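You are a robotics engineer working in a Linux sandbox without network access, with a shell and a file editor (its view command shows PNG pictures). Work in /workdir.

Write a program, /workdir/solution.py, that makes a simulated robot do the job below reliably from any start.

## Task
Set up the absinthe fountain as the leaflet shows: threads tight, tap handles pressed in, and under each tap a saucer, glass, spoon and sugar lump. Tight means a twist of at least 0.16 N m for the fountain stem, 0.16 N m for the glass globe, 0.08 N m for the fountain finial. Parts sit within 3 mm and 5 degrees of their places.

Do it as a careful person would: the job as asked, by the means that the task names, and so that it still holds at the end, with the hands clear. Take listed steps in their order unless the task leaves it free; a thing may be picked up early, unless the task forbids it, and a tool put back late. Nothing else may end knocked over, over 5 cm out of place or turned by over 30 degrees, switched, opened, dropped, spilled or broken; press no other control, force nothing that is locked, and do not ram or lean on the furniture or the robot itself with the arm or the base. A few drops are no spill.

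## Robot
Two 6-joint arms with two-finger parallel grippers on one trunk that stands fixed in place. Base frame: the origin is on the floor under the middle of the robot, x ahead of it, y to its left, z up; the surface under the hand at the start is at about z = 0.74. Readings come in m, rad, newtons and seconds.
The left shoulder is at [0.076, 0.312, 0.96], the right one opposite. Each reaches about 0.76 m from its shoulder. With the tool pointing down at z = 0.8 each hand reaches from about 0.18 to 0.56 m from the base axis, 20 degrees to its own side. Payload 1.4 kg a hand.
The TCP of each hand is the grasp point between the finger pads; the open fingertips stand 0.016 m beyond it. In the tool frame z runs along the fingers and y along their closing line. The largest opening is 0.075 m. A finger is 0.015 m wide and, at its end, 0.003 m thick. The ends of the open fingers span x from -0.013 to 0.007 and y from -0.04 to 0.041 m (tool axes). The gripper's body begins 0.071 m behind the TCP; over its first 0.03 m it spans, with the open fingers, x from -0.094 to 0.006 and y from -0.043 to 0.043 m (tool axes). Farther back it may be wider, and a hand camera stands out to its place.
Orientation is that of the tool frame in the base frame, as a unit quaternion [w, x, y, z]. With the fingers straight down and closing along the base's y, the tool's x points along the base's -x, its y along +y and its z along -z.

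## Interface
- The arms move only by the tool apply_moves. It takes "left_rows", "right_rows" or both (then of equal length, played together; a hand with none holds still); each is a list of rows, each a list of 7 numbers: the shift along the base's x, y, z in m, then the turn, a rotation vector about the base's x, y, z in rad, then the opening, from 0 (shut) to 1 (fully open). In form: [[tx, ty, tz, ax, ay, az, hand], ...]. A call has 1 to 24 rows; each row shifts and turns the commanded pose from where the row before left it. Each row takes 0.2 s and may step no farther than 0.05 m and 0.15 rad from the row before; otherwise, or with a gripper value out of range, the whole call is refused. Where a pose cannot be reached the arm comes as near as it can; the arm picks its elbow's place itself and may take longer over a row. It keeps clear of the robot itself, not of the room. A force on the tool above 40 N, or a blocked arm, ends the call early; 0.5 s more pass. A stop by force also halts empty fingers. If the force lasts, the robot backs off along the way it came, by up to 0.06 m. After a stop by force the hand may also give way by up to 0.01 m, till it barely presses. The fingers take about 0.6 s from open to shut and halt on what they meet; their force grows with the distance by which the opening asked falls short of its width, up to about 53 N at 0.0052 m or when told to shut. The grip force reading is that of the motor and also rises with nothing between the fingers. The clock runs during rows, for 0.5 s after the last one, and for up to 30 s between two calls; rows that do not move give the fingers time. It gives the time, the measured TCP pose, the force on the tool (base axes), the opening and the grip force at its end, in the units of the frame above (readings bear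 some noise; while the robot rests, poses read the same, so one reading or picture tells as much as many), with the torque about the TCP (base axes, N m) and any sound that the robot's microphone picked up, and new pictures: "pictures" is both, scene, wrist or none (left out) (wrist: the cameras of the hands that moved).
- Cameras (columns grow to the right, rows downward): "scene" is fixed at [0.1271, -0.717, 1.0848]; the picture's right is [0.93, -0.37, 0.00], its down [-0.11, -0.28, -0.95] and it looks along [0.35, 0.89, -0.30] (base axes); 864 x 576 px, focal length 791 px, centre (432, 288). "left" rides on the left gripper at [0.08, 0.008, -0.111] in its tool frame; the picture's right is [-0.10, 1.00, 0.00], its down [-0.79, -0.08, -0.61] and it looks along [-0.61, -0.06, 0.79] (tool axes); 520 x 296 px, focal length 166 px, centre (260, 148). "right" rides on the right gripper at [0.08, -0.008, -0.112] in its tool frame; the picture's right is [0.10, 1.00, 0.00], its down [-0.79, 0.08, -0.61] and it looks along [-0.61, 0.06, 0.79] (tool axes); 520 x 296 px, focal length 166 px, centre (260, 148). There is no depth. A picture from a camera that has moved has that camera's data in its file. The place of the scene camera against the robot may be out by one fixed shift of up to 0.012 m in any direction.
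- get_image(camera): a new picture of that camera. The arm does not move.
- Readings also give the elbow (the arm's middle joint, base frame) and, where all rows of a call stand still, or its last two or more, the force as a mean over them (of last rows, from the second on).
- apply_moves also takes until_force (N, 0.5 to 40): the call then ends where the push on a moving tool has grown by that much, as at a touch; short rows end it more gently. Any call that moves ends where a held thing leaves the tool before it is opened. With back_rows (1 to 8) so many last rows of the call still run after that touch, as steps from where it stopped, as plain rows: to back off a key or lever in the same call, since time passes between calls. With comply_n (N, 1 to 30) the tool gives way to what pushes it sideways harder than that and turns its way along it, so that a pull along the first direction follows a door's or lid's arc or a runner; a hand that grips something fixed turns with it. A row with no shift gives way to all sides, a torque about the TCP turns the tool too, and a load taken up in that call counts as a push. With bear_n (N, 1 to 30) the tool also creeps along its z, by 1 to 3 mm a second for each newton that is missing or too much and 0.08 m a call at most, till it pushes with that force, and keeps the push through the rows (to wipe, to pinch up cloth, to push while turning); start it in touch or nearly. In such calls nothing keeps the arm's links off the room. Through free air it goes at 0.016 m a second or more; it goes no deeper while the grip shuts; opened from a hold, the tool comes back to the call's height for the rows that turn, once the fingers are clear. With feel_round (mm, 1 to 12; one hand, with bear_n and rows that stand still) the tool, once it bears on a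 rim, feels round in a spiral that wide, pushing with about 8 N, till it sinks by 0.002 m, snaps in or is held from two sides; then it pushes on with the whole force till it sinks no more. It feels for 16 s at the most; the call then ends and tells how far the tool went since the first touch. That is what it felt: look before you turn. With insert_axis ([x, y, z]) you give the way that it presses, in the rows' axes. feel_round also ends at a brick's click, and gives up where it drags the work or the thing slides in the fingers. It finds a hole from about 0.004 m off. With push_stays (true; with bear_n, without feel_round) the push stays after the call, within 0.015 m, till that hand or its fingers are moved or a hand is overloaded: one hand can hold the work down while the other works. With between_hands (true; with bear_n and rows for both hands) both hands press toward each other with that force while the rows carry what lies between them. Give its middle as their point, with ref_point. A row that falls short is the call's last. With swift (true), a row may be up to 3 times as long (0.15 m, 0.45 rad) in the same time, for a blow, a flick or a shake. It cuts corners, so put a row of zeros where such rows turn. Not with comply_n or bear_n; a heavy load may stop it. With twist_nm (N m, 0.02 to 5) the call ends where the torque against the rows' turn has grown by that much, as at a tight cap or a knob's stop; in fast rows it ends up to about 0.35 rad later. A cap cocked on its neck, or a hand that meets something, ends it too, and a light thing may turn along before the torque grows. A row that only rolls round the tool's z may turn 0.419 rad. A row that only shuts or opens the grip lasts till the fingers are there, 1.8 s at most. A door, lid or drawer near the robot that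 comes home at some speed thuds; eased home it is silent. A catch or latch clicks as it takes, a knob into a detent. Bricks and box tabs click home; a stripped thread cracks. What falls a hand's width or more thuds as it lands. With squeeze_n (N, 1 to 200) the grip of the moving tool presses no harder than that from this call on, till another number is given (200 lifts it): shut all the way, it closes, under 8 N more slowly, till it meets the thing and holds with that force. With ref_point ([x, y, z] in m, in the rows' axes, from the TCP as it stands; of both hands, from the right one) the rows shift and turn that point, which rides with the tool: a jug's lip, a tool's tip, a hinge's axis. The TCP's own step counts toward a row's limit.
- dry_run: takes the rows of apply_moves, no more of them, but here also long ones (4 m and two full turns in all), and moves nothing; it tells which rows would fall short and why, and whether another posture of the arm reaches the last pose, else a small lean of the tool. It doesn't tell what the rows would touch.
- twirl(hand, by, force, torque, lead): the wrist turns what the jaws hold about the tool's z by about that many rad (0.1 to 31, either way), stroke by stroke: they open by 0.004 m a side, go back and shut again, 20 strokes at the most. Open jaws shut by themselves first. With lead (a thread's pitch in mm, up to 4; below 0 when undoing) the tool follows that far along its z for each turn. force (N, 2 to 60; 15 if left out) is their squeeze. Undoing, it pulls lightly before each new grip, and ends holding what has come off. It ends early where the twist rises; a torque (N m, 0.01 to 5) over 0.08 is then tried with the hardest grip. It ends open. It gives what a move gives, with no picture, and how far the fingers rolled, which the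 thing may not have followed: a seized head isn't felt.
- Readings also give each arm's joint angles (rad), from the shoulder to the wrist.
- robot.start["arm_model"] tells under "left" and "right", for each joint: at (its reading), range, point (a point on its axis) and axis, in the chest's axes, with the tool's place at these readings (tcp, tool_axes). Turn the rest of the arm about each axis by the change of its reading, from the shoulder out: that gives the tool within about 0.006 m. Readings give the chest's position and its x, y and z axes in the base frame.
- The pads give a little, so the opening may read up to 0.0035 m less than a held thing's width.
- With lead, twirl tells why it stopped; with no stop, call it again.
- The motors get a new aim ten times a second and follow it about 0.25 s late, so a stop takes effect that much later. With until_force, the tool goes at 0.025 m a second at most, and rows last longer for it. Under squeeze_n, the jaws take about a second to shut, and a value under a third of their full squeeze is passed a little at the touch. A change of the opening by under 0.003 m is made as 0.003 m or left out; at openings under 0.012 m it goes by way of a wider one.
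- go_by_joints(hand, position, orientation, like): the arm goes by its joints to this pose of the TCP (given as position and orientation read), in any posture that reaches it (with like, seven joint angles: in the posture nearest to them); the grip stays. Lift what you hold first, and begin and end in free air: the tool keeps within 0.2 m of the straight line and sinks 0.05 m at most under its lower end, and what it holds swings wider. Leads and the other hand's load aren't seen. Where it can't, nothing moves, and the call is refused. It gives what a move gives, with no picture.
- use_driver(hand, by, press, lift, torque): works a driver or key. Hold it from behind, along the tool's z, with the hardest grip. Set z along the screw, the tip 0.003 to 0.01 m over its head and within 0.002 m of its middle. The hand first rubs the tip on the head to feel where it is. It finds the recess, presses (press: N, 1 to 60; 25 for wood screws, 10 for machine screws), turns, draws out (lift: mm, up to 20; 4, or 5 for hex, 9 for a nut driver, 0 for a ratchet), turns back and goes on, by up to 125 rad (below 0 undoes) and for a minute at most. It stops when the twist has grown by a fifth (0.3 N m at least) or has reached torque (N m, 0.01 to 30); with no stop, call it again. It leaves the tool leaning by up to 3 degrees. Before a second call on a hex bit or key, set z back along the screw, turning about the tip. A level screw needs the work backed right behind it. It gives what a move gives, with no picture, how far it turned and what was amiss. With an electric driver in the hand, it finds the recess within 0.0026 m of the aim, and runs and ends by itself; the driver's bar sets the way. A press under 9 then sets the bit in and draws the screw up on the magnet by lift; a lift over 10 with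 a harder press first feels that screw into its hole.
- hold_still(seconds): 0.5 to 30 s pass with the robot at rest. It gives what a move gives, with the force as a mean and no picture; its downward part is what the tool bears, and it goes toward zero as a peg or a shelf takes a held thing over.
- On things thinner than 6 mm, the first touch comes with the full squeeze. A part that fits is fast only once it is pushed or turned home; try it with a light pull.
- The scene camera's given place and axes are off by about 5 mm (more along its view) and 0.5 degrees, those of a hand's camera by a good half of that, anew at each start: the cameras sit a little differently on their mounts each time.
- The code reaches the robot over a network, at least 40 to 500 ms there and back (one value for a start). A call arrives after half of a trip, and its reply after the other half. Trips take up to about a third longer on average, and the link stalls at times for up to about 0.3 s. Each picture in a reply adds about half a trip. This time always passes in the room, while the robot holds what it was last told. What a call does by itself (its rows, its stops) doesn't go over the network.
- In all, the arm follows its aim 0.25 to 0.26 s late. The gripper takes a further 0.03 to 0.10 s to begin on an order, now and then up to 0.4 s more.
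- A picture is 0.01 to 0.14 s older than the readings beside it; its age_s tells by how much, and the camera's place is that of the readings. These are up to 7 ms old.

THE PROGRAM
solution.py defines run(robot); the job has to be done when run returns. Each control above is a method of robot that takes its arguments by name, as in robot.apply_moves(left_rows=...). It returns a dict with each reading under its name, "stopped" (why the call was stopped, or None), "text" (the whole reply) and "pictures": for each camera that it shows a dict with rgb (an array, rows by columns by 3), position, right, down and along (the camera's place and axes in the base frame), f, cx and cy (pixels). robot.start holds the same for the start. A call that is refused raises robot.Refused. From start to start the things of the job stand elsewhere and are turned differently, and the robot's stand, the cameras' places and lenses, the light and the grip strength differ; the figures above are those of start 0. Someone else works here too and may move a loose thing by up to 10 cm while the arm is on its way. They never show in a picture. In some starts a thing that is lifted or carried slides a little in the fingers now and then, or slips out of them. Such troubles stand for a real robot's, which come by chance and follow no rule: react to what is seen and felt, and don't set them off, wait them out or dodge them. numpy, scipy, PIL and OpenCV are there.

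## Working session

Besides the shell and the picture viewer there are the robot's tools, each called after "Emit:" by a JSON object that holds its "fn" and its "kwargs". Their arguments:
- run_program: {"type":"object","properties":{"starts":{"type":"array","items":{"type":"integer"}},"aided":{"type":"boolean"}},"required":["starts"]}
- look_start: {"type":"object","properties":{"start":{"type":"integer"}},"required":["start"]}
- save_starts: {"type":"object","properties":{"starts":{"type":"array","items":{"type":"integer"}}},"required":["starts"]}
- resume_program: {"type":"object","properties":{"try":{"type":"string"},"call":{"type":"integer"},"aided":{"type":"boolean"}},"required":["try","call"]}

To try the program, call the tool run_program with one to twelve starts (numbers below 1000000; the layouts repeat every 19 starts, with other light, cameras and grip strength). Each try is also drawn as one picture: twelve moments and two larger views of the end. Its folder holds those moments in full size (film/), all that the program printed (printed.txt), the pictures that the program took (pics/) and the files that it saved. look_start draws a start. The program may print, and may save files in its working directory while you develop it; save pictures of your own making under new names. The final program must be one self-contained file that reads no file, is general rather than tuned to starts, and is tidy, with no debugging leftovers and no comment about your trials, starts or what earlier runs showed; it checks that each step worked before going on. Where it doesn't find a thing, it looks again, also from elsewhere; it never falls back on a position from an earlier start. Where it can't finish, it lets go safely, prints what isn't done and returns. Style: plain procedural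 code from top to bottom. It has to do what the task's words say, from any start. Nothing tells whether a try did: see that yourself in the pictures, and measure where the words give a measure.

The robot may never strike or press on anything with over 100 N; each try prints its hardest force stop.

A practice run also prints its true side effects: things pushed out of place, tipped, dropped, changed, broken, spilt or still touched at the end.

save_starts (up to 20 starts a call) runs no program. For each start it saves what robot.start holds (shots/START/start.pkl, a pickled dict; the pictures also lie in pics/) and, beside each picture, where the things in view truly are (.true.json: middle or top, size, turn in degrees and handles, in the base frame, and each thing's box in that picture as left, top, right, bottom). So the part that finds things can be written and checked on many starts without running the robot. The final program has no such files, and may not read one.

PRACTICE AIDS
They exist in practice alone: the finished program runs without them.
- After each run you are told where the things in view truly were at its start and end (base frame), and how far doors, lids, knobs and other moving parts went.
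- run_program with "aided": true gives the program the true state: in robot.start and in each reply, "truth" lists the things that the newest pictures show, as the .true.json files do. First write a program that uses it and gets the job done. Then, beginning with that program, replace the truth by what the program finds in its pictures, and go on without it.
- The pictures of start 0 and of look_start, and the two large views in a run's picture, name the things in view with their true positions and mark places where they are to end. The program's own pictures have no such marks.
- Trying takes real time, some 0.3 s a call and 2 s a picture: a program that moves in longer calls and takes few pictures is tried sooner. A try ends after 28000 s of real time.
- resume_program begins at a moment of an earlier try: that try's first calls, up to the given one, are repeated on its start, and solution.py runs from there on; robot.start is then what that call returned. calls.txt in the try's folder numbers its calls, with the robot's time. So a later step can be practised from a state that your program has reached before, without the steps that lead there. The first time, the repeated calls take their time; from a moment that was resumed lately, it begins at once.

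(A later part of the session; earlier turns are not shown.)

Emit:
{"fn": "run_program", "kwargs": {"starts": [9,28,47,66], "aided": true}}

```text
start 9: the program ran to its end; ended at 421 s after 232 calls; force stops 0; side effects: none; picture: runs/048_start9/film.png
truly, at the start (base frame, m): marble plinth middle [0.428, 0.284, 0.756], turned 89.0 degrees; tap bar middle [0.32, 0.23, 0.777], turned -90.0 degrees; rubber washer middle [0.32, 0.455, 0.757], turned -90.0 degrees; ice guard middle [0.575, -0.257, 0.796], turned -54.0 degrees; fountain lid middle [0.47, -0.016, 0.758], turned -130.0 degrees; bistro saucer middle [0.326, 0.73, 0.75], turned 49.0 degrees; absinthe glass middle [0.612, 0.529, 0.802], turned -97.0 degrees; absinthe spoon middle [0.443, 0.6, 0.753], turned -180.0 degrees; sugar lump middle [0.33, -0.223, 0.752], turned -105.0 degrees; bistro saucer middle [0.485, 0.72, 0.75], turned -90.0 degrees; absinthe glass middle [0.619, 0.685, 0.802], turned -90.0 degrees; absinthe spoon middle [0.443, 0.52, 0.753], turned -180.0 degrees; sugar lump middle [0.33, -0.257, 0.752], turned -75.0 degrees; fountain stem middle [0.616, 0.773, 0.755], turned 31.0 degrees; glass globe middle [0.652, -0.073, 0.797], turned -25.0 degrees; fountain finial middle [0.529, -0.117, 0.751], turned -162.0 degrees
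truly, at the end (base frame, m): marble plinth middle [0.428, 0.284, 0.756], turned 89.0 degrees; tap bar middle [0.32, 0.23, 0.777], turned -90.0 degrees; ice guard middle [0.575, -0.257, 0.796], turned -54.0 degrees; fountain lid middle [0.47, -0.016, 0.758], turned -130.0 degrees; bistro saucer middle [0.326, 0.73, 0.75], turned 49.0 degrees; absinthe glass middle [0.612, 0.529, 0.802], turned -97.0 degrees; absinthe spoon middle [0.443, 0.6, 0.753], turned 180.0 degrees; bistro saucer middle [0.501, 0.733, 0.753], turned -70.0 degrees; absinthe glass middle [0.464, 0.696, 0.777], turned -43.0 degrees; absinthe spoon middle [0.443, 0.52, 0.753], turned 180.0 degrees; sugar lump middle [0.33, -0.257, 0.752], turned -75.0 degrees; fountain stem middle [0.428, 0.284, 0.885], turned 44.0 degrees; glass globe middle [0.652, -0.073, 0.797], turned -25.0 degrees; fountain finial middle [0.529, -0.117, 0.751], turned -162.0 degrees; tap handle middle [0.293, 0.035, 0.748], turned -74.0 degrees; tap handle middle [0.427, -0.246, 0.748], turned -149.0 degrees
ne 2928, in tighten
    def tighten(thing): raise RuntimeError('started')
                        ^^^^^^^^^^^^^^^^^^^^^^^^^^^^^
RuntimeError: started

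start 28: the program ran to its end; ended at 430 s after 220 calls; force stops 0; side effects: none; picture: runs/048_start28/film.png
truly, at the start (base frame, m): marble plinth middle [0.428, 0.284, 0.756], turned 89.0 degrees; tap bar middle [0.32, 0.23, 0.777], turned -90.0 degrees; rubber washer middle [0.32, 0.455, 0.757], turned -90.0 degrees; ice guard middle [0.575, -0.257, 0.796], turned -54.0 degrees; fountain lid middle [0.47, -0.016, 0.758], turned -130.0 degrees; bistro saucer middle [0.326, 0.73, 0.75], turned 49.0 degrees; absinthe glass middle [0.612, 0.529, 0.802], turned -97.0 degrees; absinthe spoon middle [0.443, 0.6, 0.753], turned -180.0 degrees; sugar lump middle [0.33, -0.223, 0.752], turned -105.0 degrees; bistro saucer middle [0.485, 0.72, 0.75], turned -90.0 degrees; absinthe glass middle [0.619, 0.685, 0.802], turned -90.0 degrees; absinthe spoon middle [0.443, 0.52, 0.753], turned -180.0 degrees; sugar lump middle [0.33, -0.257, 0.752], turned -75.0 degrees; fountain stem middle [0.616, 0.773, 0.755], turned 31.0 degrees; glass globe middle [0.652, -0.073, 0.797], turned -25.0 degrees; fountain finial middle [0.529, -0.117, 0.751], turned -162.0 degrees
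truly, at the end (base frame, m): marble plinth middle [0.428, 0.284, 0.756], turned 89.0 degrees; tap bar middle [0.32, 0.23, 0.777], turned -90.0 degrees; rubber washer middle [0.32, 0.455, 0.757], turned -90.0 degrees; ice guard middle [0.575, -0.257, 0.796], turned -54.0 degrees; bistro saucer middle [0.326, 0.73, 0.75], turned 49.0 degrees; absinthe glass middle [0.612, 0.529, 0.802], turned -97.0 degrees; absinthe spoon middle [0.443, 0.6, 0.753], turned -180.0 degrees; sugar lump middle [0.33, -0.223, 0.752], turned -105.0 degrees; bistro saucer middle [0.485, 0.72, 0.75], turned -90.0 degrees; absinthe glass middle [0.396, 0.689, 0.802], turned -67.0 degrees; absinthe spoon middle [0.443, 0.52, 0.753], turned -180.0 degrees; sugar lump middle [0.33, -0.257, 0.752], turned -75.0 degrees; fountain stem middle [0.428, 0.284, 0.885], turned 49.0 degrees; glass globe middle [0.652, -0.073, 0.797], turned -25.0 degrees; fountain finial middle [0.529, -0.117, 0.751], turned -162.0 degrees; tap handle middle [0.427, -0.246, 0.748], turned -149.0 degrees
ne 2928, in tighten
    def tighten(thing): raise RuntimeError('started')
                        ^^^^^^^^^^^^^^^^^^^^^^^^^^^^^
RuntimeError: started

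start 47: the simulator could not run this start; take another

start 66: the program ran to its end; ended at 335 s after 183 calls; force stops 0; side effects: none; picture: runs/048_start66/film.png
truly, at the start (base frame, m): marble plinth middle [0.428, 0.284, 0.756], turned 89.0 degrees; tap bar middle [0.32, 0.23, 0.777], turned -90.0 degrees; rubber washer middle [0.32, 0.455, 0.757], turned -90.0 degrees; ice guard middle [0.575, -0.257, 0.796], turned -54.0 degrees; fountain lid middle [0.47, -0.016, 0.758], turned -130.0 degrees; bistro saucer middle [0.326, 0.73, 0.75], turned 49.0 degrees; absinthe glass middle [0.612, 0.529, 0.802], turned -97.0 degrees; absinthe spoon middle [0.443, 0.6, 0.753], turned -180.0 degrees; sugar lump middle [0.33, -0.223, 0.752], turned -105.0 degrees; bistro saucer middle [0.485, 0.72, 0.75], turned -90.0 degrees; absinthe glass middle [0.619, 0.685, 0.802], turned -90.0 degrees; absinthe spoon middle [0.443, 0.52, 0.753], turned -180.0 degrees; sugar lump middle [0.33, -0.257, 0.752], turned -75.0 degrees; fountain stem middle [0.616, 0.773, 0.755], turned 31.0 degrees; glass globe middle [0.652, -0.073, 0.797], turned -25.0 degrees; fountain finial middle [0.529, -0.117, 0.751], turned -162.0 degrees
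truly, at the end (base frame, m): marble plinth middle [0.428, 0.284, 0.756], turned 89.0 degrees; tap bar middle [0.32, 0.23, 0.777], turned -90.0 degrees; rubber washer middle [0.32, 0.455, 0.757], turned -90.0 degrees; ice guard middle [0.575, -0.257, 0.796], turned -54.0 degrees; fountain lid middle [0.47, -0.016, 0.758], turned -130.0 degrees; bistro saucer middle [0.326, 0.73, 0.75], turned 49.0 degrees; absinthe glass middle [0.612, 0.529, 0.802], turned -97.0 degrees; absinthe spoon middle [0.443, 0.6, 0.753], turned -180.0 degrees; sugar lump middle [0.33, -0.223, 0.752], turned -105.0 degrees; bistro saucer middle [0.484, 0.719, 0.75], turned -90.0 degrees; absinthe glass middle [0.619, 0.685, 0.802], turned -90.0 degrees; absinthe spoon middle [0.443, 0.52, 0.753], turned -180.0 degrees; sugar lump middle [0.33, -0.257, 0.752], turned -75.0 degrees; fountain stem middle [0.428, 0.284, 0.885], turned 79.0 degrees; glass globe middle [0.652, -0.073, 0.797], turned -25.0 degrees; fountain finial middle [0.529, -0.117, 0.751], turned -162.0 degrees
ne 2928, in tighten
    def tighten(thing): raise RuntimeError('started')
                        ^^^^^^^^^^^^^^^^^^^^^^^^^^^^^
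RuntimeError: started
```

```bash
cd /workdir; ls runs | tail -8; wc -l src/*.py; nproc
```

```text
047_start61
047_start62
047_start63
047_start64
048_start28
048_start47
048_start66
048_start9
   208 src/arm.py
   120 src/calib.py
   275 src/find.py
   311 src/grip.py
   509 src/handle.py
    14 src/head.py
   245 src/job.py
   102 src/kin.py
   192 src/look.py
    95 src/parts.py
   245 src/plan.py
    38 src/seats.py
   218 src/sight.py
   162 src/solid.py
    55 src/survey.py
  2789 total
2
```

```bash
cd /workdir; ls runs/048_start9; grep -v "^call" runs/048_start9/log.txt | cut -c1-220 | head -120
```

```text
calls.pkl
calls.txt
cp_stem_started.pkl
cp_stock.pkl
film
film.png
fits
log.txt
ov
pics
printed.txt
solution.py
  136   stock plinth 0.81 [-72.5  42.3  17.6]
  136   stock leaflet 0.99 [132.6 -12.2 133.9]
  136   stock saucer 1 0.65 [-174.3  488.5   11.7]
  136   stock saucer 2 0.62 [-14.7 478.3  12. ]
  136   stock holder 0.94 [-181.2 -301.3    7.7]
  136   stock bar 0.71 [-180.6  -11.5   36.8]
  136   stock bar stand 0.76 [-179.8  -11.6   15.9]
  136   stock rack 0.39 [-60.1 318.2   7.2]
  136   stock washer 0.93 [-180.2  213.1   18.8]
  136   stock washer stand 0.78 [-180.2  213.2   12.2]
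  136   stock lid 0.85 [ -31.4 -257.5   17. ]
  136   stock stem 0.51 [116.4 531.8  17.4]
  136   stock dish 0.41 [-171.7 -480.8    1.7]
  136   stock finial 0.56 [  27.3 -358.7   10.6]
  136   stock handle 1 0.52 [-207.7 -206.1    7.7]
  136   stock handle 2 0.47 [ -74.9 -487.     7.6]
  136   stock spoon 1 0.52 [-57.2 358.   13. ]
  136   stock spoon 2 0.51 [-57.5 278.1  13.2]
  136   stock globe 0.47 [ 150.2 -314.4   56.4]
  136   stock glass 1 0.52 [111.7 286.6  62.6]
  136   stock glass 2 0.48 [120.4 443.   61.8]
  136   stock guard 0.41 [  72.9 -498.5   56.8]
  136   stock sugar 1 0.64 [-172.  -498.1   10.9]
  136   stock sugar 2 0.54 [-171.9 -463.8   11.1]
  136 checkpoint stock call 95 cpu 68
  136 ===== glass 2 left c3.0 at [ 0.   0.  84.9] w64/75 p29/29 to [385.7 658.9 738.2] stop
  170   [0] place glass 2 d[-0.3 0.3 0.2] r[0. -0.1 -0. ] sup [52] [127]
  173   [1] place glass 2 d[-1.4 1.3 0.5] r[0.2 0.1 0.3] sup [51 66] [128 167]
  181   [2] place glass 2 d[0.5 0.8 0.4] r[0. 0.2 0.2] sup [47 64 45] [125 196 200]
  187   shut, expected 64.1 F[-0.8 -0.6  0.6] M[0.01, 0.08, 0.01] gap 64.7 grip 40
  191   [3] hold glass 2 d[-0.4 -0.3 -0.9] r[0.1 0.5 -0.1] sup [42] [184]
  206   [4] hold glass 2 d[0.2 -0. -1.3] r[0.  0.9 -0.1] sup [50 50] [ 97 184]
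  210   settle blocked [ -6.8  -2.9 -12. ] [ -6.8  -3.8 -13.7] F[0.4 0.  1.8] M[-0.21, 0.05, -0.01] gap 64.7 grip 40
  214   handed [ 8.   4.7 12.7] F[ 0.  -0.6  3.1] M[-0.18, 0.03, 0.0] gap 64.7 grip 40
  218   [5] place glass 2 d[2.7 -3.  0.3] r[0. -0. -0.] sup [8] [164]
  218 TROUBLE the glass 2 is not where it was
  252   [6] found 0.11 glass 2 d[3.1 0.6 0.7] r[-0.1 0.2 -0. ] sup [ 6  9 13 16] [154 119 127 103]
  252   [7] found 0.46 glass 2 d[1.8 -2.1 -0.6] r[2.4 -3.3 2.5] sup [61 37 30 55] [157 174 144 122]
  252 ===== stem left c8.7 at [  0.    0.  138.5] w21/31 p40/8 to [420.4 280.2 762.6] final
  272   [8] neighbour saucer 2 d[-0.2 0.6 -0.1] r[0. 0. 0.] sup [10] [289]
  272 TROUBLE the saucer 2 has been moved
  300   [9] found 0.37 saucer 2 d[0. 0.7 1.9] r[0.5 -0.5 -0. ] sup [17 23 30 27] [155 133 142 144]
  300 ===== stem left c8.7 at [  0.    0.  138.5] w21/31 p40/8 to [420.4 280.2 762.6] final
  308   [10] place stem d[-0.6 -1.3 -0.2] r[0.2 0.1 0.3] sup [41] [147]
  310   [11] place stem d[0.5 -1.5 0. ] r[0.3 0.2 0.9] sup [40 45] [148 152]
  319   settle blocked [-1.5 -1.4 -2.3] [ -5.6  -2.3 -13. ] F[ 1.3 -0.3  1. ] M[-0.06, 0.04, 0.0] gap 30.0 grip 0
  320   [12] place stem d[0.2 -0.  0.7] r[0. 0. 0.1] sup [40 44 43] [149 152 179]
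  325   settle blocked [-0.9 -1.  -2.8] [ -4.2  -2.1 -11.9] F[4.2 2.2 0.6] M[-0.1, 0.05, -0.03] gap 30.0 grip 0
  327   shut, expected 20.6 F[2.3 1.4 0.3] M[0.0, 0.03, -0.01] gap 20.3 grip 51
  332   [13] hold stem d[-1.5 -2.6 6.5] r[0.1 -2.1 -0.9] sup [35] [145]
  332   [14] hold again stem d[-0.5 -2.8 3.1] r[0.2 -1. -1. ] sup [46] [134]
  351   [15] hold stem d[1.1 0.2 5.8] r[-0. -2.3 -0. ] sup [21 52] [200 123]
  351   [16] hold again stem d[1. -0.6 -1. ] r[0.1 0.6 -0.3] sup [56 55] [186 120]
  355 TROUBLE the stem moved in the fingers
  373   [17] hold stem d[0.9 -0.2 -0.9] r[0.1 0.5 -0.2] sup [68 57] [232 118]
  373   [18] align stem d[-0.4 -0.1 0.2] r[0.1 0. -0.1] sup [68 57] [232 119]
  373   [20] align plinth d[-0.7 1.6 -0.3] r[-0.  0.1 0. ] sup [55  0] [283   0]
  383   [22] hold stem d[-0.5 -0.4 0.6] r[0.1 -0.2 -0.3] sup [66 56 57] [232 171 125]
  383   [23] align stem d[-0.1 0.2 -0.9] r[0. 0. -0.] sup [67 56 60] [233 170 123]
  383   [25] align plinth d[-0.5 -0.4 0. ] r[-0.  0.1 0.1] sup [54 54  0] [284 279   0]
  394   dab [0. 0. 0.] [ 0.1 -0.4 -0. ] h 4.7 mouth 8.0 F[-0.5 -0.1 -3.3] M[0.03, 0.07, 0.01] gap 20.3 grip 51
  396   at 0.0 push 0.0 [ 0.4 -1.8  0.7] F[-0.8  0.9 -2.6] M[0.1, 0.13, 0.01] gap 20.3 grip 51
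  412   turned [ 1.9 -0.7  1.6] F[ 5.  -3.1  1.9] M[-0.14, 0.02, -0.01] gap 20.3 grip 51
  415   pulled [ 1.3 -0.4  0.6] F[  4.   -1.9 -10.6] M[0.05, 0.06, 0.05] gap 20.3 grip 51
  418   handed [ 1.9 -1.3  1.4] F[ 3.3 -1.5 -0.4] M[-0.02, 0.03, 0.02] gap 20.3 grip 51
  421 checkpoint stem_started call 232 cpu 138
  421 Traceback (most recent call last):
  File "solution.py", line 2889, in run
    try: main(robot)
         ~~~~^^^^^^^
  File "solution.py", line 2930, in main
    install(*STEPS[0])
    ~~~~~~~^^^^^^^^^^^
  File "solution.py", line 2762, in install
    advance(thing, parent, seat, plan)
    ~~~~~~~^^^^^^^^^^^^^^^^^^^^^^^^^^^
  File "solution.py", line 2750, in advance
    hands = tighten(thing)
  File "solution.py", line 2928, in tighten
    def tighten(thing): raise RuntimeError('started')
                        ^^^^^^^^^^^^^^^^^^^^^^^^^^^^^
RuntimeError: started

  421 end cpu 138
```

```bash
cd /workdir; ls -la --time-style=full-iso runs/048_start47 runs/048_start9 runs/048_start28 runs/048_start66; tail -5 runs/048_start47/log.txt | cut -c1-200; tail -3 runs/048_start47/calls.txt | cut -c1-300; ps aux | head -20
```

```text
runs/048_start28:
total 2500
drwxr-xr-x   6 agent agent    4096 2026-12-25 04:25:37.995675575 +0000 .
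drwxr-xr-x 153 agent agent    4096 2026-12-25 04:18:31.763694716 +0000 ..
-rw-r--r--   1 agent agent  845680 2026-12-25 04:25:28.691675993 +0000 calls.pkl
-rw-r--r--   1 agent agent    4999 1970-01-01 00:00:00.000000000 +0000 calls.txt
-rw-r--r--   1 agent agent   30796 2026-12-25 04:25:28.651675994 +0000 cp_stem_started.pkl
-rw-r--r--   1 agent agent   27695 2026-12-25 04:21:49.286848473 +0000 cp_stock.pkl
drwxr-xr-x   2 agent agent    4096 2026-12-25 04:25:37.927675578 +0000 film
-rw-r--r--   1 agent agent 1439604 1970-01-01 00:00:00.000000000 +0000 film.png
drwxr-xr-x   2 agent agent    4096 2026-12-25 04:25:06.091904023 +0000 fits
-rw-r--r--   1 agent agent    5026 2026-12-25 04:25:28.659675994 +0000 log.txt
drwxr-xr-x   2 agent agent    4096 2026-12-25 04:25:06.087677008 +0000 ov
drwxr-xr-x   2 agent agent    4096 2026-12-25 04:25:02.263943597 +0000 pics
-rw-r--r--   1 agent agent     151 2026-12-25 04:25:28.659675994 +0000 printed.txt
-rw-r--r--   1 agent agent  162025 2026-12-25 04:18:31.780310601 +0000 solution.py

runs/048_start47:
total 216
drwxr-xr-x   6 agent agent   4096 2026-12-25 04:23:03.693507766 +0000 .
drwxr-xr-x 153 agent agent   4096 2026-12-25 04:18:31.763694716 +0000 ..
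drwxr-xr-x   2 agent agent   4096 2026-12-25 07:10:46.355296035 +0000 .link
-rw-r--r--   1 agent agent  27697 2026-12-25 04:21:57.027590873 +0000 cp_stock.pkl
drwxr-xr-x   2 agent agent   4096 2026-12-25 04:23:32.741561198 +0000 fits
-rw-r--r--   1 agent agent   1994 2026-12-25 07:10:46.347230602 +0000 log.txt
drwxr-xr-x   2 agent agent   4096 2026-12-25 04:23:32.739681200 +0000 ov
drwxr-xr-x   2 agent agent   4096 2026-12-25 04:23:31.141937584 +0000 pics
-rw-r--r--   1 agent agent      0 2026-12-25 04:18:32.095694701 +0000 printed.txt
-rw-r--r--   1 agent agent 162025 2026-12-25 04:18:31.698208700 +0000 solution.py

runs/048_start66:
total 2312
drwxr-xr-x   6 agent agent    4096 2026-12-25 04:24:37.607678287 +0000 .
drwxr-xr-x 153 agent agent    4096 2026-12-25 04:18:31.763694716 +0000 ..
-rw-r--r--   1 agent agent  703424 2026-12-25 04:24:27.987678719 +0000 calls.pkl
-rw-r--r--   1 agent agent    4119 1970-01-01 00:00:00.000000000 +0000 calls.txt
-rw-r--r--   1 agent agent   29249 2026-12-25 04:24:27.922961723 +0000 cp_stem_started.pkl
-rw-r--r--   1 agent agent   27696 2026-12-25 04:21:48.368323040 +0000 cp_stock.pkl
drwxr-xr-x   2 agent agent    4096 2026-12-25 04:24:37.543678290 +0000 film
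-rw-r--r--   1 agent agent 1393960 1970-01-01 00:00:00.000000000 +0000 film.png
drwxr-xr-x   2 agent agent    4096 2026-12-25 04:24:05.795679715 +0000 fits
-rw-r--r--   1 agent agent    4078 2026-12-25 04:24:27.943678721 +0000 log.txt
drwxr-xr-x   2 agent agent    4096 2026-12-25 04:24:05.791679716 +0000 ov
drwxr-xr-x   2 agent agent    4096 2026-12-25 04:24:00.006992932 +0000 pics
-rw-r--r--   1 agent agent     151 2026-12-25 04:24:27.943678721 +0000 printed.txt
-rw-r--r--   1 agent agent  162025 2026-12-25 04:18:31.660056675 +0000 solution.py

runs/048_start9:
total 2516
drwxr-xr-x   6 agent agent    4096 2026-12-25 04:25:49.343675065 +0000 .
drwxr-xr-x 153 agent agent    4096 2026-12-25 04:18:31.763694716 +0000 ..
-rw-r--r--   1 agent agent  893955 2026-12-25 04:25:39.419675511 +0000 calls.pkl
-rw-r--r--   1 agent agent    5270 1970-01-01 00:00:00.000000000 +0000 calls.txt
-rw-r--r--   1 agent agent   30785 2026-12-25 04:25:39.379675513 +0000 cp_stem_started.pkl
-rw-r--r--   1 agent agent   27686 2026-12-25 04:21:45.414449558 +0000 cp_stock.pkl
drwxr-xr-x   2 agent agent    4096 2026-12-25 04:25:49.295675067 +0000 film
-rw-r--r--   1 agent agent 1406085 1970-01-01 00:00:00.000000000 +0000 film.png
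drwxr-xr-x   2 agent agent    4096 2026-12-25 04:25:22.058625043 +0000 fits
-rw-r--r--   1 agent agent    5180 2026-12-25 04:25:39.387675512 +0000 log.txt
drwxr-xr-x   2 agent agent    4096 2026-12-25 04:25:22.055676291 +0000 ov
drwxr-xr-x   2 agent agent    4096 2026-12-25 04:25:21.396246630 +0000 pics
-rw-r--r--   1 agent agent     151 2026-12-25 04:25:39.387675512 +0000 printed.txt
-rw-r--r--   1 agent agent  162025 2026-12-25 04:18:31.185651629 +0000 solution.py
  222   [4] hold again stem d[0.4 1.5 0.1] r[0.6 -0.5 0.6] sup [29] [121]
  246   [5] hold stem d[-0.5 0.3 -0.9] r[0.1 1.4 0.2] sup [7 9] [ 79 118]
  246   [6] hold again stem d[-0.2 0.9 0.1] r[0.7 -0.7 0.4] sup [50 71] [140  86]
  246 TROUBLE the stem moved in the fingers
  258 ===== aside stem [ 258.7 -184.1  832. ] 0.3
USER       PID %CPU %MEM    VSZ   RSS TTY      STAT START   TIME COMMAND
root         1  0.6  0.4  69408 16716 ?        S<Ll Dec24   6:52 /process_api --firecracker-init --addr 0.0.0.0:2024 --max-ws-buffer-size 32768 --block-local-connections --log-vsock-port 5002 --control-vsock-port 5001 --listen-vsock-port 2024 --tcp-readiness-only --auth-required
root         2  0.0  0.0      0     0 ?        S    Dec24   0:00 [kthreadd]
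root         3  0.0  0.0      0     0 ?        S    Dec24   0:00 [pool_workqueue_release]
root         4  0.0  0.0      0     0 ?        I<   Dec24   0:00 [kworker/R-rcu_gp]
root         5  0.0  0.0      0     0 ?        I<   Dec24   0:00 [kworker/R-sync_wq]
root         6  0.0  0.0      0     0 ?        I<   Dec24   0:00 [kworker/R-kvfree_rcu_reclaim]
root         7  0.0  0.0      0     0 ?        I<   Dec24   0:00 [kworker/R-slub_flushwq]
root         8  0.0  0.0      0     0 ?        I<   Dec24   0:00 [kworker/R-netns]
root        10  0.0  0.0      0     0 ?        I<   Dec24   0:00 [kworker/0:0H-kblockd]
root        13  0.0  0.0      0     0 ?        I<   Dec24   0:00 [kworker/R-mm_percpu_wq]
root        14  0.0  0.0      0     0 ?        S    Dec24   0:00 [ksoftirqd/0]
root        15  0.0  0.0      0     0 ?        I    Dec24   0:09 [rcu_preempt]
root        16  0.0  0.0      0     0 ?        S    Dec24   0:00 [rcu_exp_par_gp_kthread_worker/0]
root        17  0.0  0.0      0     0 ?        S    Dec24   0:00 [rcu_exp_gp_kthread_worker]
root        18  0.0  0.0      0     0 ?        S    Dec24   0:00 [migration/0]
root        19  0.0  0.0      0     0 ?        I<   Dec24   0:00 [kworker/R-vmap_drain]
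root        20  0.0  0.0      0     0 ?        I<   Dec24   0:00 [kworker/R-vmap_drain_helpers]
root        21  0.0  0.0      0     0 ?        S    Dec24   0:00 [cpuhp/0]
root        22  0.0  0.0      0     0 ?        S    Dec24   0:00 [cpuhp/1]tail: cannot open 'runs/048_start47/calls.txt' for reading: No such file or directory
```

```bash
cd /workdir; cat src/job.py; cat t/fin.py
```

```text
STEPS = [("stem", "plinth", at(z=20)), ("bar", "stem", at(z=210)), ("washer", "bar", at(z=18.4)), ("globe", "bar", at(z=21.4)),
         ("handle 1", "bar", at(86, 0, 8.7)), ("handle 2", "bar", at(-86, 0, 8.7)), ("guard", "globe", at(z=20.5)),
         ("finial", "lid", at(z=28)), ("lid", "globe", at(z=132.4)),
         ("saucer 1", "plinth", at(118, 0, 15)), ("saucer 2", "plinth", at(-118, 0, 15)),
         ("glass 1", "saucer 1", at(z=4.5)), ("glass 2", "saucer 2", at(z=4.5)),
         ("spoon 1", "glass 1", at(z=126, turn=(0, 0, 90))), ("spoon 2", "glass 2", at(z=126, turn=(0, 0, 90))),
         ("sugar 1", "spoon 1", at(z=2)), ("sugar 2", "spoon 2", at(z=2))]
STOCK = ["plinth", "leaflet", "saucer 1", "saucer 2", "holder", "bar", "bar stand", "rack", "washer", "washer stand", "lid", "stem", "dish",
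         "finial", "handle 1", "handle 2", "spoon 1", "spoon 2", "globe", "glass 1", "glass 2", "guard", "sugar 1", "sugar 2"]
BEARING_REACH = 0.505


def take_stock(views):
    """Finds the table and everything on it; what the pictures do not show counts as lost."""
    S.table, S.things = pose(p=TABLE_Z * EZ), {}
    find_table(views)
    for name in STOCK:
        kind, low, high = name.rstrip(" 12"), -TABLE_HALF - 0.02, TABLE_HALF + 0.02
        if kind == "sugar" and not S.things["dish"].lost:
            low, high = carry(inv(S.table), middle(S.things["dish"]))[:2] + np.array([[-0.03], [0.03]])
        result = search(kind, views, low, high)
        thing = add_thing(name, SHAPES[kind], result.place if result else S.table)
        thing.lost = thing.absent = not result or result.score < 0.15
        thing.misses = 4 * thing.lost
        log("  stock", name, "%.2f" % (result.score if result else 0), carry(inv(S.table), middle(thing)) * 1000)  # dev
        if kind in ("plinth", "dish"):
            level_table(views)
    S.fields.clear()
    add_thing("room", SURROUNDINGS, S.table)
    plinth = S.things["plinth"]
    plinth.pose = min(like_places(plinth.shape, plinth.pose), key=lambda place: place[1, 0])


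def span(points):
    """How far points lie from the nearer shoulder, seen from above."""
    return np.hypot(points[..., 0] - 0.06, np.abs(points[..., 1]) - 0.3)


def aside(thing, goal=None, away=None, lean=0.0):
    """Free spots for a thing, the likeliest first: on its way to a goal, or away from a point that is to be cleared."""
    spots = free_spots(thing, lean)
    cost = 4 * norm(spots[:, :3, 3] - middle(thing), axis=1) + 2 * (spots[:, 2, 2] < 0.9) + rng.exponential(0.3, len(spots))
    cost += 10 * (norm(spots[:, :2, 3] - S.things["plinth"].pose[:2, 3], axis=1) < 0.25)
    if thing.kind == "lid":
        cost += 10 * ramp(np.abs(span(spots[:, :3, 3]) - 0.38), 0.05, 0.12)
    if goal:
        cost += np.minimum(promise(thing, spots, {hand: hold_costs(hand, thing, goal) for hand in HANDS}), 8)
    if away is not None:
        cost += 10 * (norm(spots[:, :2, 3] - away[:2], axis=1) < 0.22)
    if thing.hand:
        T = spots[:, None] @ like_places(thing.shape, np.eye(4)) @ inv(thing.in_hand)
        low = over_table(thing.hand, T.reshape(-1, 4, 4), np.full(T[..., 0, 0].size, thing.grip.opening)).reshape(T.shape[:2]) < 0
        cost += 20 * ((solve(thing.hand, T)[1] < 0.05) | low).all(1)
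    else:
        here = site(thing.shape, thing.pose, count=36)
        cost += np.minimum(promise(thing, spots, {hand: hold_costs(hand, thing, here) for hand in HANDS}), 30)
    spots = list(spots[np.argsort(cost)[:25]])
    if thing.kind in ("spoon", "washer", "bar") and thing.home is not None and norm(thing.home[:3, 3] - thing.pose[:3, 3]) > 0.1:
        spots.insert(0, thing.home)
    return [spot_site(thing, spot) for spot in spots]


def spot_for(thing, goal=None):
    """A spot at which a held thing can be put down with the grip as it is, and the way there."""
    for lean in (0.0, 0.3, 0.6, 0.9):
        for spot in aside(thing, goal, lean=lean):
            way = approach(thing, spot)
            if way:
                log("===== aside", thing.name, way.place[:3, 3] * 1000, lean)  # dev
                return spot, way
    raise Trouble(f"there is no spot to put the {thing.name} down")


def blocker_of(thing):
    """The loose part without which the hands get at a thing best, or None."""
    here, gains = site(thing.shape, thing.pose, count=36), {}
    near = [t for t in S.things.values() if t.kind in HOLDS and t is not thing and not t.parent and norm(middle(t) - middle(thing)) < 0.22]
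    for each in near:
        each.absent = True
        gains[each.name] = sum(np.exp(-hold_costs(hand, thing, here)[0] / 3).sum() for hand in HANDS) * (1 + middle(each)[2] - middle(thing)[2])
        each.absent = False
    return max((each for each in near if gains[each.name]), key=lambda each: gains[each.name], default=None)


def fetch(thing, goal, first=None):
    """Picks a thing up, or first another that is named, lies on it or is in the way; gives the spot that this is to be carried to, if not to the goal."""
    burden = max((t for t in S.things.values() if thing in family(t)[1:]), key=lambda t: len(family(t)), default=first)
    move, thing.pose = None, shifted(thing.pose, max(-height_over_table(thing), 0) * up())
    for _ in range(0 if burden else 3):
        move = plan_move(thing, goal) or move
        if move and (move.site is goal or move.onward):
            break
        del S.grips[thing.name, thing.kind], thing.onward[:]
    if move is None:
        blocker = burden or blocker_of(thing)
        moves = (plan_move(blocker, spot, 0) for spot in aside(blocker, away=middle(thing))[:3]) if blocker else ()
        move = next(filter(None, moves), None)
        if move is None:
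            S.grips.clear()
            lose(thing, "cannot be gripped")
        thing = blocker
    log("=====", thing.name, told(move), "final" if move.site is goal else "stop")  # dev
    pick(thing, move)
    thing.onward = thing.onward + move.onward
    return None if move.site is goal else move.site


def check_seat(thing, views, leeway):
    """Makes sure by sight that a thing sits at its place, on its own seat and in the whole."""
    parent, how = thing.parent, FITTINGS[thing.kind]
    aside_by, above, turned = inspect(thing, views)
    thing.off = (parent.off + aside_by) * bool(how.drop or not how.feels)
    faults = [norm(aside_by) / (0.002 if how.drop else 0.0025), norm(thing.off) / 0.0026, abs(above) / 0.003, turned / how.turn]
    worst = 0 if how.thread else faults[-1] if thing.fast else max(faults)
    if worst > leeway or how.push and not thing.fast:
        thing.parent, thing.done, thing.faults = parent if thing.fast else None, False, thing.faults + 1
        thing.lead = thing.lead - (aside_by + parent.off / 2) / 2 * bool(how.drop and norm(aside_by) < 0.005)
        raise Trouble(f"the {thing.name} sits off its place")
    shift_thing(thing, shifted(parent.pose @ thing.seat, aside_by))
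    thing.done, thing.amiss = True, worst > 1.65


def recover(thing, parent, seat):
    """Looks for whatever has been lost; a thing that was lost near its seat is first looked for on it."""
    near = norm(horizontal(thing.pose[:3, 3] - (parent.pose @ seat)[:3, 3])) < 0.04
    if thing.lost and near and not (thing.sought or thing.parent or family(parent)[-1].lost):
        thing.parent, thing.seat, thing.pose = parent, seat, parent.pose @ seat
        thing.sought, thing.lost, thing.absent = True, False, False
        inspect(thing, [])
        thing.sought, thing.faults = False, thing.faults + 3
    for each in list(S.things.values()):
        needed = each is thing or each in family(parent)
        if each.lost or each.absent and needed:
            relocate(each)
        if each.absent and needed:
            raise Impasse(f"the {each.name} cannot be found")


def advance(thing, parent, seat, plan):
    """Takes the next step that brings a thing onto its seat."""
    held, how, hands = S.held["left"] or S.held["right"], FITTINGS[thing.kind], []
    for hand in HANDS if plan.upset else ():
        get_clear(hand)
    plan.upset = False
    recover(thing, parent, seat)
    if thing.parent and how.push and thing.fast:
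        hands = straighten(thing)
    if thing.parent is None:
        goal = seat_site(thing, parent, inv(parent.pose) @ shifted(parent.pose @ seat, thing.lead - parent.off / 2))
        too_far = parent.kind == "lid" and span(parent.pose[:3, 3]) > BEARING_REACH and plan.troubles < 4
        if held is None:
            plan.stop = fetch(thing, goal, parent if too_far else None)
            return
        way = approach(held, plan.stop or goal) if (plan.stop or held is thing and not too_far) and held.grip.faults < 3 else None
        if way is None:
            (plan.stop, way), held.grip.faults = spot_for(held, goal if held is thing else None), 0
        try:
            if plan.stop:
                put_down(held, way)
                return
            hands = mount(thing, parent, way)
        except Trouble:
            held.grip.faults += 1
            S.failures += [way.place @ inv(held.in_hand)] * (held.grip.faults > 1)
            lift_off(held, way)
            raise
        thing.parent, thing.seat = parent, seat
        if not how.thread:
            rest = min(like_places(thing.shape, parent.pose @ seat), key=lambda place: norm(place - thing.pose))
            thing.pose = shifted(rest, horizontal(thing.pose[:3, 3] - rest[:3, 3]))
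    if how.thread and not thing.fast:
        checkpoint(thing.name + "_started")  # dev
        hands = tighten(thing)
    if thing.kind == "finial":
        thing.done, parent.kind, parent.shape = True, "crowned lid", SHAPES["crowned lid"]
        del S.things[thing.name]
    else:
        check_seat(thing, [look(hand) for hand in hands], 1 + 0.07 * thing.faults)


def install(name, parent_name, seat):
    thing, parent, plan = S.things[name], S.things[parent_name], Bag(stop=None, upset=False, troubles=0)
    for _ in range(40):
        try:
            advance(thing, parent, seat, plan)
        except MISHAPS as trouble:
            log("TROUBLE", trouble if isinstance(trouble, Trouble) else traceback.format_exc())  # dev
            plan.upset, plan.troubles = True, plan.troubles + 1
            if plan.troubles > 10:
                raise
        if thing.done:
            checkpoint(name.replace(" ", ""))  # dev
            return
    raise Trouble(f"the {name} could not be brought to its place")


def undone():
    return [step for step in STEPS if step[0] in S.things and not S.things[step[0]].done]


def review():
    """Looks the taps and the place settings over once more; a part that has been shifted counts as not done."""
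    for names in (["handle 1", "handle 2"], *([f"{kind} {number}" for kind in ("saucer", "glass", "spoon", "sugar")] for number in "12")):
        things = [S.things[name] for name in names]
        try:
            views = find_bar(S.things["bar"]) if things[0].fast else glance(middle(things[1]) + 0.03 * up(), 4, skip=names)
            for thing in things:
                check_seat(thing, views, FITTINGS[thing.kind].leeway + 0.07 * thing.faults)
        except Trouble as trouble:
            log("REVIEW", trouble)  # dev
            for thing in things:
                thing.done &= not family(thing)[-1].lost


def leave():
    """Puts down what the hands still hold, and takes them clear of the work."""
    for hand in HANDS:
        try:
            if S.held[hand]:
                put_down(S.held[hand], spot_for(S.held[hand])[1])
        except MISHAPS:
            let_down(hand)
    for hand in HANDS:
        try:
            get_clear(hand)
            park(hand)
        except MISHAPS as trouble:
            print(f"The {hand} hand is not at rest: {trouble}.")


def run(robot):
    begin(robot)
    try:
        take_stock(survey())
        for _ in range(3):
            while undone():
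                install(*undone()[0])
            review()
            if not undone():
                break
    except (Impasse, *MISHAPS) as trouble:
        print(f"Stopped: {trouble}.")
    leave()
    missing = [step[0] for step in (undone() if "plinth" in S.things else STEPS)] + [t.name for t in S.things.values() if t.done and t.amiss]
    print("Not done: " + ", ".join(missing) + "." if missing else "The fountain is set up.")
import re
mods=[open(f'/workdir/src/{m}.py').read().strip('\n') for m in open('/workdir/src/ORDER').read().split()]
out=mods[0]
for a,m in zip(mods,mods[1:]):
    out+=('\n\n\n' if m.startswith(('def ','class ')) or a.split('\n')[-1].startswith(' ') else '\n\n')+m
out='\n'.join(l for l in out.split('\n') if not l.endswith('# dev'))+'\n'
compile(out,'solution.py','exec');open('/workdir/solution.py','w').write(out);print(len(out.split('\n')),'lines')
```

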